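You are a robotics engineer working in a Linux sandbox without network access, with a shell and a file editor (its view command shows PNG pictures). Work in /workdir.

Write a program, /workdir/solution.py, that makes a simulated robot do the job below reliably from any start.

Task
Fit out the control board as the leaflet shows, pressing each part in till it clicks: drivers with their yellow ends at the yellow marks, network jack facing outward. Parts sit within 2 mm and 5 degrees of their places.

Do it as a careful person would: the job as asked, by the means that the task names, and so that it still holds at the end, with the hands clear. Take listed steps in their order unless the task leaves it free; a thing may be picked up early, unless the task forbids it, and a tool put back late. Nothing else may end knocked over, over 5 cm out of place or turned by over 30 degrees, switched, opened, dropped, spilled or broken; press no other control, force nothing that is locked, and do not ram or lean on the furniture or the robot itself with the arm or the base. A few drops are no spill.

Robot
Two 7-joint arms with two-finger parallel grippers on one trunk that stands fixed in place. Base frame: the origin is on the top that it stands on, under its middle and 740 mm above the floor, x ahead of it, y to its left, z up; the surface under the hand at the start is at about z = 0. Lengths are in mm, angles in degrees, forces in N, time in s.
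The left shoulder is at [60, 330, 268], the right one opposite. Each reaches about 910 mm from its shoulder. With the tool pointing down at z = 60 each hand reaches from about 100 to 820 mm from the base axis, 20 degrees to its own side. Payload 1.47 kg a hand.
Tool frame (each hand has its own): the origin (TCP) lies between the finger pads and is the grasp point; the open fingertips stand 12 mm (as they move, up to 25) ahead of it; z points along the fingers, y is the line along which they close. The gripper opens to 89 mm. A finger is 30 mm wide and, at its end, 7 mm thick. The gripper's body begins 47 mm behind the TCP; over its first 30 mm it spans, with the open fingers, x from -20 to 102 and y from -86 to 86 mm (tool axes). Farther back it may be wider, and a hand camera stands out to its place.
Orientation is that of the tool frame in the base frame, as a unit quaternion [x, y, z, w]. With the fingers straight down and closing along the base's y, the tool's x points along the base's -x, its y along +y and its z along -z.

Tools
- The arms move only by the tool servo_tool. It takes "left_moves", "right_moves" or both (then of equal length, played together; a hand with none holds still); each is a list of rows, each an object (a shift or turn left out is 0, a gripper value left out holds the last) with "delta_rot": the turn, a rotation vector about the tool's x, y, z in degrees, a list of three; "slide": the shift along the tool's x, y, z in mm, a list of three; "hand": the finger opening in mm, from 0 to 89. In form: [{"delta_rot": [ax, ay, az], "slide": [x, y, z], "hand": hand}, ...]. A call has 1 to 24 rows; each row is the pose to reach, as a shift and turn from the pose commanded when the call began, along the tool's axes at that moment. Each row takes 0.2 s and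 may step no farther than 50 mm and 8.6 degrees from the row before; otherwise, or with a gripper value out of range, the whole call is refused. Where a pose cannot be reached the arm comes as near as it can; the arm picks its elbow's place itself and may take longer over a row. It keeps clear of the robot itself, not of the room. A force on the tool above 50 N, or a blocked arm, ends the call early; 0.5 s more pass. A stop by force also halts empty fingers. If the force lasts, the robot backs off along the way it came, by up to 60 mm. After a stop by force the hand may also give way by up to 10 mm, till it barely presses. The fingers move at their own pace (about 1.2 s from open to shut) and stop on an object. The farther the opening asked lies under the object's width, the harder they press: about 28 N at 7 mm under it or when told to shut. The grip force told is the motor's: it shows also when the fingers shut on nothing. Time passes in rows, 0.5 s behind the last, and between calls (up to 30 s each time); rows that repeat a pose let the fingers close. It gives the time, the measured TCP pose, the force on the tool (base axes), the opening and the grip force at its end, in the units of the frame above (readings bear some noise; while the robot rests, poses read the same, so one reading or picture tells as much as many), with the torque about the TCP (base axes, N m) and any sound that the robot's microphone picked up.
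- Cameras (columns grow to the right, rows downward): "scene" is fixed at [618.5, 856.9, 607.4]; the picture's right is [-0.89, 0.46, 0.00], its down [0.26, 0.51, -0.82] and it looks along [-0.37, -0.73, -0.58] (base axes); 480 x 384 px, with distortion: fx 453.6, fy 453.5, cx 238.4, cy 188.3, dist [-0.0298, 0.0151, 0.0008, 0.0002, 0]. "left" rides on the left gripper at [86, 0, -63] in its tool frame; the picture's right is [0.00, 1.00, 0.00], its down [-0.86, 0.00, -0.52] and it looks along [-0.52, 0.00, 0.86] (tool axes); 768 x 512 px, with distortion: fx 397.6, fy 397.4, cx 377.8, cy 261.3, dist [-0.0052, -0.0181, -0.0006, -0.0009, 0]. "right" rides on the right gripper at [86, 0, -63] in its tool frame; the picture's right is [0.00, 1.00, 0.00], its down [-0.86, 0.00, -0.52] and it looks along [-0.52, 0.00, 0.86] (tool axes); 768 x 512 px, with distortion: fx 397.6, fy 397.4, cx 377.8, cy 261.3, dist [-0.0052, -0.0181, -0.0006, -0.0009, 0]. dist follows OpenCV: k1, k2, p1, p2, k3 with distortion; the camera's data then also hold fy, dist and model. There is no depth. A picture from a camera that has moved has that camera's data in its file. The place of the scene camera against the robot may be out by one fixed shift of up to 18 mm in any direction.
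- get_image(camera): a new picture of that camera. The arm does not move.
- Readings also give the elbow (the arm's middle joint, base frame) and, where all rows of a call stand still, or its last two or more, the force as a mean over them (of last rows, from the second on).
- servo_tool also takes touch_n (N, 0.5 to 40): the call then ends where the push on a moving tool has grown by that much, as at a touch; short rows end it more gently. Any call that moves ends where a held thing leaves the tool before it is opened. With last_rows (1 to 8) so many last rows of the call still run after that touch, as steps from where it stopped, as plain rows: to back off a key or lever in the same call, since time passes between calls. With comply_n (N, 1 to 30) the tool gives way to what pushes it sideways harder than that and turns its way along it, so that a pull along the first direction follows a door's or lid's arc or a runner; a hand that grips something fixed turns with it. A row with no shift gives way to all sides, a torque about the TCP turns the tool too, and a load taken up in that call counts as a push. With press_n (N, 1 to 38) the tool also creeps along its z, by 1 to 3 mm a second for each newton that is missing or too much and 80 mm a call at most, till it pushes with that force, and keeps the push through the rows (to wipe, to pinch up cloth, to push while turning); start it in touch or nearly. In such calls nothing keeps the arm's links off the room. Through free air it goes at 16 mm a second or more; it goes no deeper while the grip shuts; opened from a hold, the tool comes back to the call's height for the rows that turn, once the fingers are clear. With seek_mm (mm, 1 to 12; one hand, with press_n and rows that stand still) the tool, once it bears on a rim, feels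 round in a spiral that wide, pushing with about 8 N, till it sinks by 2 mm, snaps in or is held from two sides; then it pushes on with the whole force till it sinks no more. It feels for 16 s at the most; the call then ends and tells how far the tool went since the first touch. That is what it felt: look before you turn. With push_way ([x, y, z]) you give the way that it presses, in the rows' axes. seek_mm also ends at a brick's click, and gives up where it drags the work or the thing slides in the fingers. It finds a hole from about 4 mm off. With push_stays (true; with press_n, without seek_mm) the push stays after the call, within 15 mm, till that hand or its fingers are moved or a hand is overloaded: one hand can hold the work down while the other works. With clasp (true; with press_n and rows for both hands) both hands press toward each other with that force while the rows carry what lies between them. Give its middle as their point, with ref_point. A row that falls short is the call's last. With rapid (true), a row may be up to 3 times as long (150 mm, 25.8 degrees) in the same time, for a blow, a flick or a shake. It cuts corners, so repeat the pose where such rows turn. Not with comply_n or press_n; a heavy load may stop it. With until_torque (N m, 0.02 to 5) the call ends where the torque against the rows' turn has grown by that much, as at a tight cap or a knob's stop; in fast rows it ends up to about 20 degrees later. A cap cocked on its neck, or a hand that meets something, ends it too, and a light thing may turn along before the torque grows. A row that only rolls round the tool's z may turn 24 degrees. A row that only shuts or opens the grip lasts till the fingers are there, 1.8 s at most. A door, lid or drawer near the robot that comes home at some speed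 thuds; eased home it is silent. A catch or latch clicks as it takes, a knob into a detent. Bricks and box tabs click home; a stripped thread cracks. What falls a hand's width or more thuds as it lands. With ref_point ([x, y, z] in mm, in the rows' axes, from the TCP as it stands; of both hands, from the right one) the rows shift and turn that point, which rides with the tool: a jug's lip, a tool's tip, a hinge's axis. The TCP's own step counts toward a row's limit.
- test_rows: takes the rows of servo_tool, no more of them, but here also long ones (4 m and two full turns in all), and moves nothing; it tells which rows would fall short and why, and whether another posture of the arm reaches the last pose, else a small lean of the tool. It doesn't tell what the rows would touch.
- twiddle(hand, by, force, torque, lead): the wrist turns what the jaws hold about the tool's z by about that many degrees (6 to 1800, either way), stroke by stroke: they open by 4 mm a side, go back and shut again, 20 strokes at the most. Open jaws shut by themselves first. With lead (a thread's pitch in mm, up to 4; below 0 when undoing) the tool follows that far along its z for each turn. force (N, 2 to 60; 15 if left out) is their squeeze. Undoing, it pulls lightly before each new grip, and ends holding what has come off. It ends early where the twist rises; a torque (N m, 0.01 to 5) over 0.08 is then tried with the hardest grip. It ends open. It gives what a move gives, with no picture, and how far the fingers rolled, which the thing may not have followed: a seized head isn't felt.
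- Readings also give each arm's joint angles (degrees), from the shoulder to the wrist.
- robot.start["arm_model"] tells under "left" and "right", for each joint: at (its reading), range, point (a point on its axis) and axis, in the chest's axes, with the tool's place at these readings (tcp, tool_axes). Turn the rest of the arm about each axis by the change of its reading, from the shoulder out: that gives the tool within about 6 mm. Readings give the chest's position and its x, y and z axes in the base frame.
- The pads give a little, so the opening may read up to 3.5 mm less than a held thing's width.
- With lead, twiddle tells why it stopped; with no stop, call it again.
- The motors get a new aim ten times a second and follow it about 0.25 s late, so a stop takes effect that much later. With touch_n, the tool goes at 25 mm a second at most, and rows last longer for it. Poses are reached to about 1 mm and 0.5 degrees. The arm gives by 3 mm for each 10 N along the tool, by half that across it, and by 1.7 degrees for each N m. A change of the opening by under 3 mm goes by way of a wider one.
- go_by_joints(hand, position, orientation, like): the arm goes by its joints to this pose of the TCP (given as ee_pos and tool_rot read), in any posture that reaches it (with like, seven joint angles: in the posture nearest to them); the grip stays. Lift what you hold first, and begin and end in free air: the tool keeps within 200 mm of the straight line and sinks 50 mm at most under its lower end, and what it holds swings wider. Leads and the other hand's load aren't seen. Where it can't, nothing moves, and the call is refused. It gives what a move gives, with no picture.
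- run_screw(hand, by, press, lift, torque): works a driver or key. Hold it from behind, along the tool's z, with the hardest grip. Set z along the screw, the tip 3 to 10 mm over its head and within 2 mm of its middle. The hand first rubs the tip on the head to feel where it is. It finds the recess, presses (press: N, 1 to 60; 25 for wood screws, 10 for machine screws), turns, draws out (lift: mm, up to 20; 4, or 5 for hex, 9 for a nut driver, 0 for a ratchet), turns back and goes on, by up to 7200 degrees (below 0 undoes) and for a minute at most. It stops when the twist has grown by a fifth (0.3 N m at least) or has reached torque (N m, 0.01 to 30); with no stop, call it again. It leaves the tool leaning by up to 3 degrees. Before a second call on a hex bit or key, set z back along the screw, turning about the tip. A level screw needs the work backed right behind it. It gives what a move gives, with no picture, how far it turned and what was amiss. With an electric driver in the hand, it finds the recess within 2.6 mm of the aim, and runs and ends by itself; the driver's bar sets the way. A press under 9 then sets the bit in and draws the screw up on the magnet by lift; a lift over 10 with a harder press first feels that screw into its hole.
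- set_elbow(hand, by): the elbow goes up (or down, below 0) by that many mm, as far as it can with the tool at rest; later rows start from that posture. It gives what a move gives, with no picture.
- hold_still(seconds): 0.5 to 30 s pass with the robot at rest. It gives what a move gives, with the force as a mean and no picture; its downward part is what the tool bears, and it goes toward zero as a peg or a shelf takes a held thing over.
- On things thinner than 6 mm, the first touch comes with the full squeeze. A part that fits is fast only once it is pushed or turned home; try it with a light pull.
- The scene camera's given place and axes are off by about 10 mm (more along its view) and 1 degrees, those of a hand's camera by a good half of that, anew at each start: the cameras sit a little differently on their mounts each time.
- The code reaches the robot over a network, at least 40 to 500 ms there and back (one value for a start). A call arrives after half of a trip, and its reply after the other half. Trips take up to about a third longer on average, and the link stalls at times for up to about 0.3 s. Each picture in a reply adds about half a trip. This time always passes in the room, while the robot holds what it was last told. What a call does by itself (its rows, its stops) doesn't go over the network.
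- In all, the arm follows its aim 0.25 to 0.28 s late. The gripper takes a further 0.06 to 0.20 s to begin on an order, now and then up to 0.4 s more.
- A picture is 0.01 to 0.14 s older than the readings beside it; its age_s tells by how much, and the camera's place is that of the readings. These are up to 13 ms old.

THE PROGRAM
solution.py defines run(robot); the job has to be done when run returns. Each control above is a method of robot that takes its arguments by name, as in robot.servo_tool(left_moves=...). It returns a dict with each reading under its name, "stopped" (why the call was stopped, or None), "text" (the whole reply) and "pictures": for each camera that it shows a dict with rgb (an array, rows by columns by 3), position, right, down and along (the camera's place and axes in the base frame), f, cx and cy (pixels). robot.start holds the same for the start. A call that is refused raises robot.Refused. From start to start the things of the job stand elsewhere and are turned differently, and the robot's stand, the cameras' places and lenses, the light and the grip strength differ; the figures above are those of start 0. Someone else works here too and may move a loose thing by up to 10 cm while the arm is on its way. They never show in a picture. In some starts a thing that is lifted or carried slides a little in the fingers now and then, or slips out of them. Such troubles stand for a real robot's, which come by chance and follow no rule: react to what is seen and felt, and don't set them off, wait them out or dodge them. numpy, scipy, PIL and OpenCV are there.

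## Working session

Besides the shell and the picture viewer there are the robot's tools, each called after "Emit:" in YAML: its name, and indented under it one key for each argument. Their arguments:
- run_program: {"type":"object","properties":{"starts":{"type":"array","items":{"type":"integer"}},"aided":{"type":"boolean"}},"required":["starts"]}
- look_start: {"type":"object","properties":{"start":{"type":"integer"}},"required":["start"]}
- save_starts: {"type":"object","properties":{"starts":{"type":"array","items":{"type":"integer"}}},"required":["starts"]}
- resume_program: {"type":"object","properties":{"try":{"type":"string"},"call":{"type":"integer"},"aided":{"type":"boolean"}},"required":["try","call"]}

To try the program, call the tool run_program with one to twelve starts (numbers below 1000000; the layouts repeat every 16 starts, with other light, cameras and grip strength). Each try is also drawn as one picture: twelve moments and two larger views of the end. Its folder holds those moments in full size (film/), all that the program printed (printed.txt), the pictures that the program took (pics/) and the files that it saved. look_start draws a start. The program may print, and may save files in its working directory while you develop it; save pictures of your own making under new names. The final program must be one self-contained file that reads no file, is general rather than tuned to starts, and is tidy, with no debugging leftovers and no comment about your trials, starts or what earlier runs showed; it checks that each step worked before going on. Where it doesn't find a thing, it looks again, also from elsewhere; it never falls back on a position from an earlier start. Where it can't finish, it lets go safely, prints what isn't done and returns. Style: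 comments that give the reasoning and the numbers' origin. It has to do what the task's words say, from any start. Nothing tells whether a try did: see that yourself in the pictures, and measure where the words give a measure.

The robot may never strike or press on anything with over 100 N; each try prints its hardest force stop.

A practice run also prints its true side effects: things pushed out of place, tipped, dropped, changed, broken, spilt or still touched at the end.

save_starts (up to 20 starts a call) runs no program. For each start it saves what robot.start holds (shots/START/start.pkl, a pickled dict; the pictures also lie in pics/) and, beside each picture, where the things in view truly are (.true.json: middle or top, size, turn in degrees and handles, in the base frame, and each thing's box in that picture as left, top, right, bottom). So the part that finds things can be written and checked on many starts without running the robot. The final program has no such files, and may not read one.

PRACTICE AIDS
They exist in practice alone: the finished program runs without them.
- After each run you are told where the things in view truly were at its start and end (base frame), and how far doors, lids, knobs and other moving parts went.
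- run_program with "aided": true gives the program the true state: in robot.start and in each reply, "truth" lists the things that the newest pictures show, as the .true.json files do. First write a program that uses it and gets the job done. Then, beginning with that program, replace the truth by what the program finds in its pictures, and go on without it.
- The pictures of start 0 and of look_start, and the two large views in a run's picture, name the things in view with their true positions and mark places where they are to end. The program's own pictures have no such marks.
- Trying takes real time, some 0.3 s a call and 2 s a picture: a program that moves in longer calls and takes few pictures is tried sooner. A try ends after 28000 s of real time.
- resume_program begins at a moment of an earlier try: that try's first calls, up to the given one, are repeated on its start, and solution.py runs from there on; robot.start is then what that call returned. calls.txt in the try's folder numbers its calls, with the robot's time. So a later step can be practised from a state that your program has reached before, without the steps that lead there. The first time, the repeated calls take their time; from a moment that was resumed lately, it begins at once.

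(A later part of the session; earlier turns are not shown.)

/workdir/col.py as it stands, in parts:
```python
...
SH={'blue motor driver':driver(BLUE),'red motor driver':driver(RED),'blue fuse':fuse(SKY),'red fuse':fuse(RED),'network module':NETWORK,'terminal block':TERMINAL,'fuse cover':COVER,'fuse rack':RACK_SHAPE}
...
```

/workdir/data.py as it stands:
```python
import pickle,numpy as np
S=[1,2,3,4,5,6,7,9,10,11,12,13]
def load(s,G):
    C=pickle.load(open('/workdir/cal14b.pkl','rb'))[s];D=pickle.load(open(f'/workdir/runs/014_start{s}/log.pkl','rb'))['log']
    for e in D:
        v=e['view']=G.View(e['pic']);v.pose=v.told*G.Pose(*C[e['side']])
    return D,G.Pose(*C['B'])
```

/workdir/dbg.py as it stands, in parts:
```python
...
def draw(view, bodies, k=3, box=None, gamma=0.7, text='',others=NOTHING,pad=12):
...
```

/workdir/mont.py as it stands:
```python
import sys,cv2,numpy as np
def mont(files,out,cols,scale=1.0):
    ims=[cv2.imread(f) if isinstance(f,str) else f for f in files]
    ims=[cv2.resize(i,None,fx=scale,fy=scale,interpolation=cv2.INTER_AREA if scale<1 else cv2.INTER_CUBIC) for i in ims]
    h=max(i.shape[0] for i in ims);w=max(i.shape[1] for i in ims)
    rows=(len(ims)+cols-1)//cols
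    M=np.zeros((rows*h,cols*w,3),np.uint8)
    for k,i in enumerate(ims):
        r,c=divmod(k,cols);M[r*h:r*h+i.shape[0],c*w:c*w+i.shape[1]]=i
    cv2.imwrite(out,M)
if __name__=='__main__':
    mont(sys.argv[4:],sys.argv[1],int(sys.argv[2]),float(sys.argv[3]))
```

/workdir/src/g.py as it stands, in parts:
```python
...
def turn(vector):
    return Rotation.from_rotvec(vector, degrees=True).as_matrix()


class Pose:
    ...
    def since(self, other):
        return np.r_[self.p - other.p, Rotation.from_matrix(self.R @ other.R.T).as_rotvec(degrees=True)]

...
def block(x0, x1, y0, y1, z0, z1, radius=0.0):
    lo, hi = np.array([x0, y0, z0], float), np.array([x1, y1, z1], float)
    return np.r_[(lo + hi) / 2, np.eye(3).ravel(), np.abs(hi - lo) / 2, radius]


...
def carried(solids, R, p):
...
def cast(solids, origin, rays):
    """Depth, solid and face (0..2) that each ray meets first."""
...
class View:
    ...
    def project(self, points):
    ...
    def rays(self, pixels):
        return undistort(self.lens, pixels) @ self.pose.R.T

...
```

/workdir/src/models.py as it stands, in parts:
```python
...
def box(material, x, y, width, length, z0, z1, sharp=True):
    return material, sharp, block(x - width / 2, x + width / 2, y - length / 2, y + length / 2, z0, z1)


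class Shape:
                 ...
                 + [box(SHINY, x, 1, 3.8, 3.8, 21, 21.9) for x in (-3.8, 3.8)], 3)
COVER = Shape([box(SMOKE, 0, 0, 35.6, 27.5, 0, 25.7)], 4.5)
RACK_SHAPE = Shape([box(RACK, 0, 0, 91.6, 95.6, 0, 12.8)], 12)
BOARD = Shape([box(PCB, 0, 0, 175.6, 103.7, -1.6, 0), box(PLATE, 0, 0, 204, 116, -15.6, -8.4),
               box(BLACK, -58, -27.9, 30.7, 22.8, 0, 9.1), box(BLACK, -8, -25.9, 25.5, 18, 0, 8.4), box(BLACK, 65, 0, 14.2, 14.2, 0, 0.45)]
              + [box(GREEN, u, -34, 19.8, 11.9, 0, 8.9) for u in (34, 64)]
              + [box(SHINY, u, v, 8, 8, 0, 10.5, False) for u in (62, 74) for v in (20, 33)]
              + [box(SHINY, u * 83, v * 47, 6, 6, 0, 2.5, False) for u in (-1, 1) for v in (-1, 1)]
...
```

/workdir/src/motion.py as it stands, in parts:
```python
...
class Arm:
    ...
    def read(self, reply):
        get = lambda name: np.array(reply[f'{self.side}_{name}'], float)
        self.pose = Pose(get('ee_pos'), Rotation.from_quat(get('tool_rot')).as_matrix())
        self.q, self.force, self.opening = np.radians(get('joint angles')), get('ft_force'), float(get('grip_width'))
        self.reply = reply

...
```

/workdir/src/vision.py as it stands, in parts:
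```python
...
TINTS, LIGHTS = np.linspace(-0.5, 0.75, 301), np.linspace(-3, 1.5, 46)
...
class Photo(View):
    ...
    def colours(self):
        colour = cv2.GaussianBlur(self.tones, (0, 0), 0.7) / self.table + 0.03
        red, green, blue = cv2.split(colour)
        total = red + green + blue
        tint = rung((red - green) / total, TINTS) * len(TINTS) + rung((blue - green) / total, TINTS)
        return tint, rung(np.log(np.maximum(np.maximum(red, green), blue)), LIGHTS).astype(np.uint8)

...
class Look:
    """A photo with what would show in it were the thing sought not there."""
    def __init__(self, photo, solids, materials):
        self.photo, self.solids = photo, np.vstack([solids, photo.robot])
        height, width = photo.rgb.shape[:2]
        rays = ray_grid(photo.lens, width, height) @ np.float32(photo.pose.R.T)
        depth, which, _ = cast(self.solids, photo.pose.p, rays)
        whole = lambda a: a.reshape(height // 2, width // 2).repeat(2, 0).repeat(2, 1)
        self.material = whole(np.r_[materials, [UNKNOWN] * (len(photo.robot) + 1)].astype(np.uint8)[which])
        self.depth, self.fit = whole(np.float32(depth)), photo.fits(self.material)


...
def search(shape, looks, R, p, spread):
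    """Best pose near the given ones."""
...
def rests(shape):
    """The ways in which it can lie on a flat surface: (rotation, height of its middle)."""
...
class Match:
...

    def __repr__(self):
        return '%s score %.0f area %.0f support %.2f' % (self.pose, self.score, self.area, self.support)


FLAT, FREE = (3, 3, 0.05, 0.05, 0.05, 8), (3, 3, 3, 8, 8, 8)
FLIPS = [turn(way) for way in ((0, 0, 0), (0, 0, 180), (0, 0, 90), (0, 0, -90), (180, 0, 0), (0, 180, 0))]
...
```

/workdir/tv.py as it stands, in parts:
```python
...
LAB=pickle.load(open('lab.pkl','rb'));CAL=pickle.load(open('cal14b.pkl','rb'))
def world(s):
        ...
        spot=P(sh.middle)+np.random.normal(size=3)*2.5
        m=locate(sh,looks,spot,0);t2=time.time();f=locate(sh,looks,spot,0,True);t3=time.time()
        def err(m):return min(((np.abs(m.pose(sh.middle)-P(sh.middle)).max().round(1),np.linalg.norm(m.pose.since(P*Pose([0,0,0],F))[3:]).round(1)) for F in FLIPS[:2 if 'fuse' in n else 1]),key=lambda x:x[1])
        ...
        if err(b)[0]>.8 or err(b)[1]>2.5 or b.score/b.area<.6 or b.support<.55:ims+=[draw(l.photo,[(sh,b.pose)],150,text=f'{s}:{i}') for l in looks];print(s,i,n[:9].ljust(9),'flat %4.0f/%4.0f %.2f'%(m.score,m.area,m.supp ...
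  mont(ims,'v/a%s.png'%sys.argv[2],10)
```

```bash
cd /workdir && python3 - <<'E'
s=open('src/vision.py').read()
a=s.index("FLAT, FREE")
s=s[:a]+'''FLAT, LEVEL, FREE = (3, 3, 0.05, 0.05, 0.05, 8), (3, 3, 3, 1.5, 1.5, 8), (3, 3, 3, 8, 8, 8)
QUARTER_TURNS = Rotation.create_group('O').as_matrix()


def laid(shape, R):
    """The nearest way of lying, and the height of the middle in it."""
    lying, height = max(rests(shape), key=lambda way: way[0][2] @ R[2])
    return Rotation.align_vectors([UP], [R @ lying[2]])[0].as_matrix() @ R, height


def locate(shape, looks, spot):
    chance = np.random.default_rng(1)
    R = np.array([yaw @ lying for lying, _ in rests(shape) for yaw in turn(np.arange(0, 360, 6)[:, None] * UP)])
    pose = search(shape, looks, R, spot + chance.normal(size=(len(R), 3)), (2.5, 2.5, 2.5, 0, 0, 9))
    middle = pose(shape.middle)
    R, heights = map(np.array, zip(*(laid(shape, R) for R in pose.R @ QUARTER_TURNS)))
    on_table = middle[2] < laid(shape, pose.R)[1] + 4
    p = np.tile(middle, (len(R), 1))
    if on_table:
        p[:, 2] = heights
    pose = search(shape, looks, R, p, (1.5, 1.5, 0 if on_table else 1.5, 0, 0, 4))
    lying = Match(shape, looks, pose, FLAT if on_table else LEVEL)
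    if lying.sure:
        return lying
    R = Rotation.random(1200, chance).as_matrix()
    pose = search(shape, looks, R, middle + chance.normal(size=(len(R), 3)), (2, 2, 2, 10, 10, 10))
    pose = search(shape, looks, pose.R @ QUARTER_TURNS, np.tile(pose(shape.middle), (24, 1)), (1, 1, 1, 4, 4, 4))
    leaning = Match(shape, looks, pose, FREE)
    return leaning if leaning.score > 1.08 * lying.score and leaning.support > lying.support + 0.1 else lying
'''
s=s.replace("    def __repr__(self):\n        return '%s score","        self.sure = self.support > 0.72 and self.score > 0.7 * self.area > 0\n\n    def __repr__(self):\n        return '%s score")
open('src/vision.py','w').write(s)
s=open('tv.py').read()
a=s.index("        m=locate");b=s.index("  mont(ims")
s=s[:a]+'''        b=locate(sh,looks,spot);t2=time.time()
        def err(m):return min(((np.abs(m.pose(sh.middle)-P(sh.middle)).max().round(1),np.linalg.norm(m.pose.since(P*Pose([0,0,0],F))[3:]).round(1)) for F in [np.eye(3),turn([0,0,180])][:2 if 'fuse' in n else 1]),key=lambda x:x[1])
        if err(b)[0]>.8 or err(b)[1]>2.5 or b.score/b.area<.6 or b.support<.55:ims+=[draw(l.photo,[(sh,b.pose)],150,text=f'{s}:{i}') for l in looks];print(s,i,n[:9].ljust(9),b,err(b),'t %.1f'%(t2-t1),'true',Match(sh,looks,P,FLAT).score.round())
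'''+s[b:]
open('tv.py','w').write(s)
E
python3 tv.py "[1,2,3,4,5,6]" 1 > o1.txt & python3 tv.py "[7,9,10,11,12,13]" 2 > o2.txt; wait; cat o1.txt o2.txt; python3 mont.py v/a.png 1 1 v/a1.png v/a2.png
```

```text
1 10 red fuse  [402.7  50.8   1.8] [98. 88.  0.] score 645 area 566 support 0.70 (1.2, 0.8) t 0.7 true 636.0
1 12 fuse cove [292.9 -47.9  25.7] [152.6   0.  180. ] score 2395 area 2565 support 0.61 (0.0, 180.0) t 0.8 true 2396.0
1 23 terminal  [528.1 216.7  -0. ] [-162.8    0.    -0. ] score 565 area 599 support 0.50 (0.3, 0.8) t 0.7 true 565.0
3 6 terminal  [385.5 117.1   1.2] [-34.9  -0.4   0.6] score 578 area 604 support 0.81 (1.2, 1.5) t 0.7 true 527.0
3 8 fuse cove [434.7  92.3  25.7] [ 112.5    0.  -180. ] score 2292 area 2528 support 0.67 (0.7, 180.0) t 0.8 true 2294.0
4 10 terminal  [268.5 123.6   7.9] [-169.8   90.   163.3] score 632 area 716 support 0.74 (0.7, 17.4) t 0.3 true 466.0
4 31 fuse cove [509.9 259.3  25.7] [  80.   -0. -180.] score 2001 area 2447 support 0.53 (0.3, 180.0) t 0.7 true 1969.0
5 8 terminal  [328.4  98.5   6.4] [129.2  -0.   90. ] score 715 area 781 support 0.74 (0.3, 179.5) t 0.3 true 691.0
5 10 fuse cove [350.5   4.6  25.7] [ 125.3    0.  -180. ] score 1734 area 2418 support 0.81 (0.2, 180.0) t 0.3 true 1738.0
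5 16 red fuse  [276.9 210.4   6.8] [111.   -0.3   0.3] score 281 area 303 support 0.78 (1.2, 1.9) t 0.3 true 293.0
5 23 blue moto [384.3 237.1   0. ] [-130.6    0.    -0. ] score 709 area 536 support 0.51 (0.1, 0.8) t 0.6 true 712.0
6 6 fuse cove [396.5 103.1  25.7] [-117.9    0.  -180. ] score 1995 area 2504 support 0.80 (0.2, 180.0) t 0.3 true 1995.0
7 12 fuse cove [ 188.  -102.5   25.7] [ 129.5    0.  -180. ] score 1744 area 2552 support 0.69 (0.1, 180.0) t 0.8 true 1743.0
10 10 red fuse  [242.8 157.8   9. ] [ 74.7  -0.  -88.3] score 300 area 319 support 0.86 (1.1, 0.8) t 0.3 true 224.0
11 18 fuse cove [244.6 -78.5  25.7] [-81.2  -0.  180. ] score 2290 area 2392 support 0.77 (0.2, 180.0) t 0.3 true 2291.0
13 8 fuse cove [386.6  48.5  25.7] [-154.5   -0.  -180. ] score 1856 area 2417 support 0.78 (0.1, 180.0) t 0.3 true 1863.0
```

View /workdir/v/a.png

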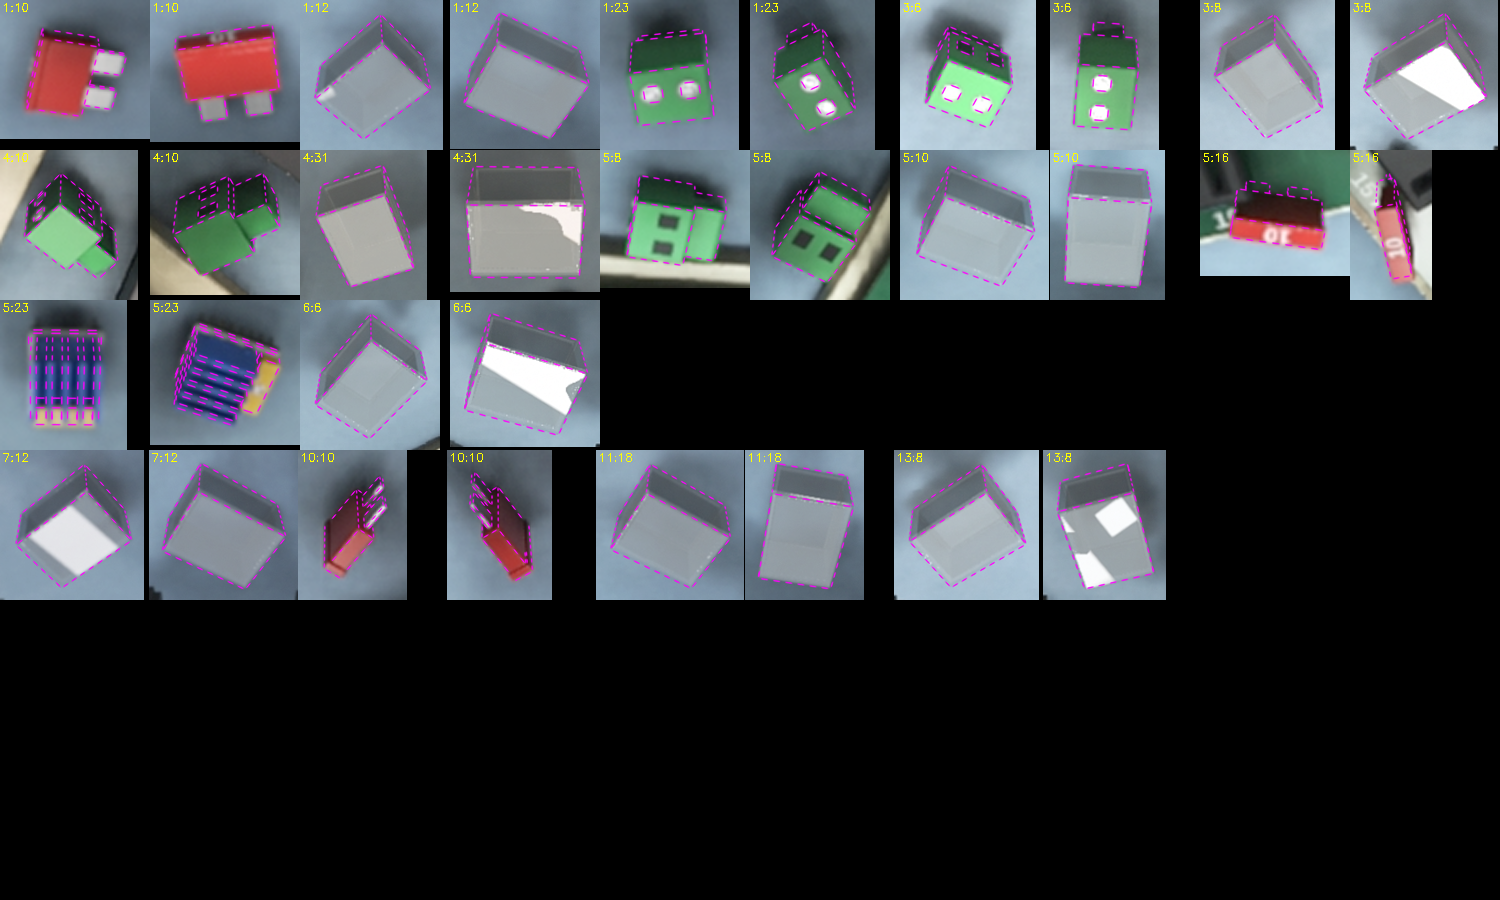

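```bash
cd /workdir && python3 - <<'E'
s=open('src/models.py').read()
s=s.replace("COVER = Shape([box(SMOKE, 0, 0, 35.6, 27.5, 0, 25.7)], 4.5)","""COVER = Shape([box(SMOKE, 0, 0, 35.6, 27.5, 0, 25.7)], 4.5)
HOLLOW_COVER = Shape([box(SMOKE, 0, 0, 35.6, 27.5, 24.2, 25.7)] + [box(SMOKE, x, 0, 1.5, 27.5, 0, 25.7) for x in (-17.05, 17.05)]
                     + [box(SMOKE, 0, y, 35.6, 1.5, 0, 25.7) for y in (-13, 13)], 4.5)
SHEET = Shape([box(PAPER, 0, 0.5, 420, 1, 0, 297)], 24)
LEANING = Pose([0, -96, 5.4], turn([-29.6, 0, 0]))
EASEL = np.array([block(-211, 211, -97, 97, 0, 5), block(-211, 211, -40, 97, 0, 90), block(-211, 211, 10, 97, 0, 180)])""")
open('src/models.py','w').write(s)
s=open('src/vision.py').read()
s=s.replace("FLAT, LEVEL, FREE = (3, 3, 0.05, 0.05, 0.05, 8)","FLAT, LEVEL, FREE = (3, 3, 0.15, 0.05, 0.05, 8)")
s=s.replace("    return leaning if leaning.score > 1.08","    tipped = np.linalg.norm(leaning.pose.since(lying.pose)[3:]) > 5 or abs(leaning.pose(shape.middle)[2] - lying.pose(shape.middle)[2]) > 2\n    return leaning if tipped and leaning.score > 1.08")
s+='''

def unevenness(shape, looks, pose):
    """Area in mm2 whose brightness is out of line with the rest of its face."""
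    total, solids = 0.0, carried(shape.solids, pose.R, pose.p)
    for look in looks:
        photo, corners = look.photo, look.photo.project(pose(shape.corners))
        lo, hi = np.clip([corners.min(0), corners.max(0)], 0, photo.last).astype(int)
        x, y = np.mgrid[lo[0]:hi[0] + 1, lo[1]:hi[1] + 1].reshape(2, -1)
        depth, which, face = cast(solids, photo.pose.p, photo.rays(np.c_[x, y]))
        label = np.where(depth < look.depth[y, x] + 2, shape.material[which] * 3 + face, -1)
        light = LIGHTS[photo.colours[1][y, x]]
        for region in (label == k for k in np.unique(label[(label >= 0) & (which >= 0)])):
            region &= which >= 0
            total += np.minimum(np.abs(light[region] - np.median(light[region])) / 0.4, 1) @ (depth[region] / photo.lens[0]) ** 2
    return total
'''
s=s.replace("        self.material = whole(np.r_[materials","        self.which = whole(which.astype(np.int16))\n        self.material = whole(np.r_[materials")
open('src/vision.py','w').write(s)
E
cat > t2.py <<'E'
from tv import *
for s in S:
    D,B,sol,mat,photo=world(s);out=[]
    for i,e in enumerate(D[:-1]):
        if not e['tag'].startswith('close') or not D[i+1]['tag'].startswith('pre'):continue
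        n=e['tag'][6:]
        if 'cover' not in n and 'term' not in n:continue
        v=photo(i);T=[(m,Pose(p,R)) for m,p,R,ids,q in LAB[s] if m==n and i in ids and i+1 in ids]
        if not T:continue
        P=min(T,key=lambda t:np.linalg.norm(v.project(t[1].p)-[384,256]))[1];sh=SH[n];looks=[Look(v,sol,mat),Look(photo(i+1),sol,mat)]
        if (s,i)==(4,10):P=locate(sh,looks,P(sh.middle)).pose
        tw=Pose(sh.middle,turn([180,0,0] if 'cover' in n else [0,0,180]))*Pose(-sh.middle);r=[]
        for Q in(P,P*tw):
            m=Match(sh,looks,Q,FLAT);r+=[m.score,unevenness(HOLLOW_COVER if 'cover' in n else sh,looks,m.pose)]
        out.append('%s %.0f/%.0f vs %.0f/%.0f'%(n[-5:],*r))
    print(s,out)
E
python3 t2.py
```

```text
1 ['cover 2395/333 vs 2393/1400', 'block 567/181 vs 473/208', 'block 585/183 vs 517/201']
2 ['block 568/196 vs 511/220', 'block 620/181 vs 528/198']
3 ['block 532/190 vs 460/213', 'cover 2301/618 vs 2298/1450', 'block 523/210 vs 462/221']
4 ['block 563/193 vs 483/224', 'block 634/297 vs 616/309', 'cover 1980/442 vs 1981/1698']
5 ['block 694/327 vs 714/357', 'cover 1749/310 vs 1749/1082', 'block 604/198 vs 488/225']
6 ['cover 1993/768 vs 1991/1327', 'block 616/211 vs 534/239', 'block 623/180 vs 559/201']
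7 ['block 551/190 vs 465/214', 'cover 1745/793 vs 1746/1765', 'block 510/154 vs 451/175']
9 ['cover 1984/322 vs 1982/1492', 'block 552/247 vs 493/249', 'block 580/229 vs 525/241']
10 ['block 594/223 vs 472/251', 'cover 2097/388 vs 2095/1705', 'block 462/281 vs 396/304']
11 ['block 528/260 vs 444/263', 'block 578/179 vs 498/208', 'cover 2285/297 vs 2284/1062']
12 ['block 575/192 vs 471/223', 'block 564/186 vs 477/203', 'cover 1757/324 vs 1692/1266']
13 ['cover 1862/558 vs 1860/1619', 'block 586/181 vs 503/206', 'block 534/220 vs 465/228']
```

```bash
cd /workdir && ls runs/014_start5 runs/014_start5/pics | head -20; head -5 runs/014_start5/calls.txt; df -h /workdir | tail -1; du -sh runs; cat runs/017_start2/printed.txt | head -5; grep -h "heard\|stop" runs/009_start0/printed.txt | head -8
```

```text
runs/014_start5:
calls.txt
film
film.png
log.pkl
pics
printed.txt
solution.py

runs/014_start5/pics:
000_left.json
000_left.png
000_right.json
000_right.png
000_scene.json
000_scene.png
005_right.json
005_right.png
008_right.json
008_right.png
1 1.3 s servo_tool
2 3.8 s servo_tool
3 6.6 s servo_tool
4 6.8 s get_image
5 11.8 s servo_tool
/dev/vda        252G  2.9G   79G   4% /
1.4G	runs
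l [260. 600. 260.] dq [ 1.  3. 15. 18.  6. 15. 72.] len 146 sink 0 off 8 dt 3.4 q3 -0.9 [ 0.3  0.5 -0.3] []
r [ 283. -174.  390.] dq [  6.  58.   6.  53.   2.   5. 108.] len 318 sink 0 off 38 dt 5.2 q3 0.4 [-0.4  0.3  0. ] []
r [350. 220. 100.] dq [ 28.  75.   0.  37.   0.  38. 132.] len 528 sink 0 off 81 dt 3.3 q3 -1.5 [-0.3  0.5 -0.5] []
r [350. 220. 100.] dq [  1.   0.   2.   0.   1.   0. 179.] len 1 sink 0 off 0 dt 4.4 q3 0.3 [ 0.4  0.3 -0.4] []
r [350. 220. 100.] dq [ 0.  0.  0.  0.  0.  0. 65.] len 1 sink 0 off 0 dt 2.0 q3 3.3 [ 0.6 -0.2  0.5] []
  p 55.2 [368.2 273.3  58.5] [-1.2 -0.7  6.7] [1. 2. 1.] ["left joints allow a turn about the tool's z of: [330.0, -30.0]", 'heard: snap']
  p 51.2 [305.4 219.5  52.9] [-0.6 -2.5  3.4] [-3.  4. -2.] ["right joints allow a turn about the tool's z of: [270.0, -140.0]", 'heard: snap']
```

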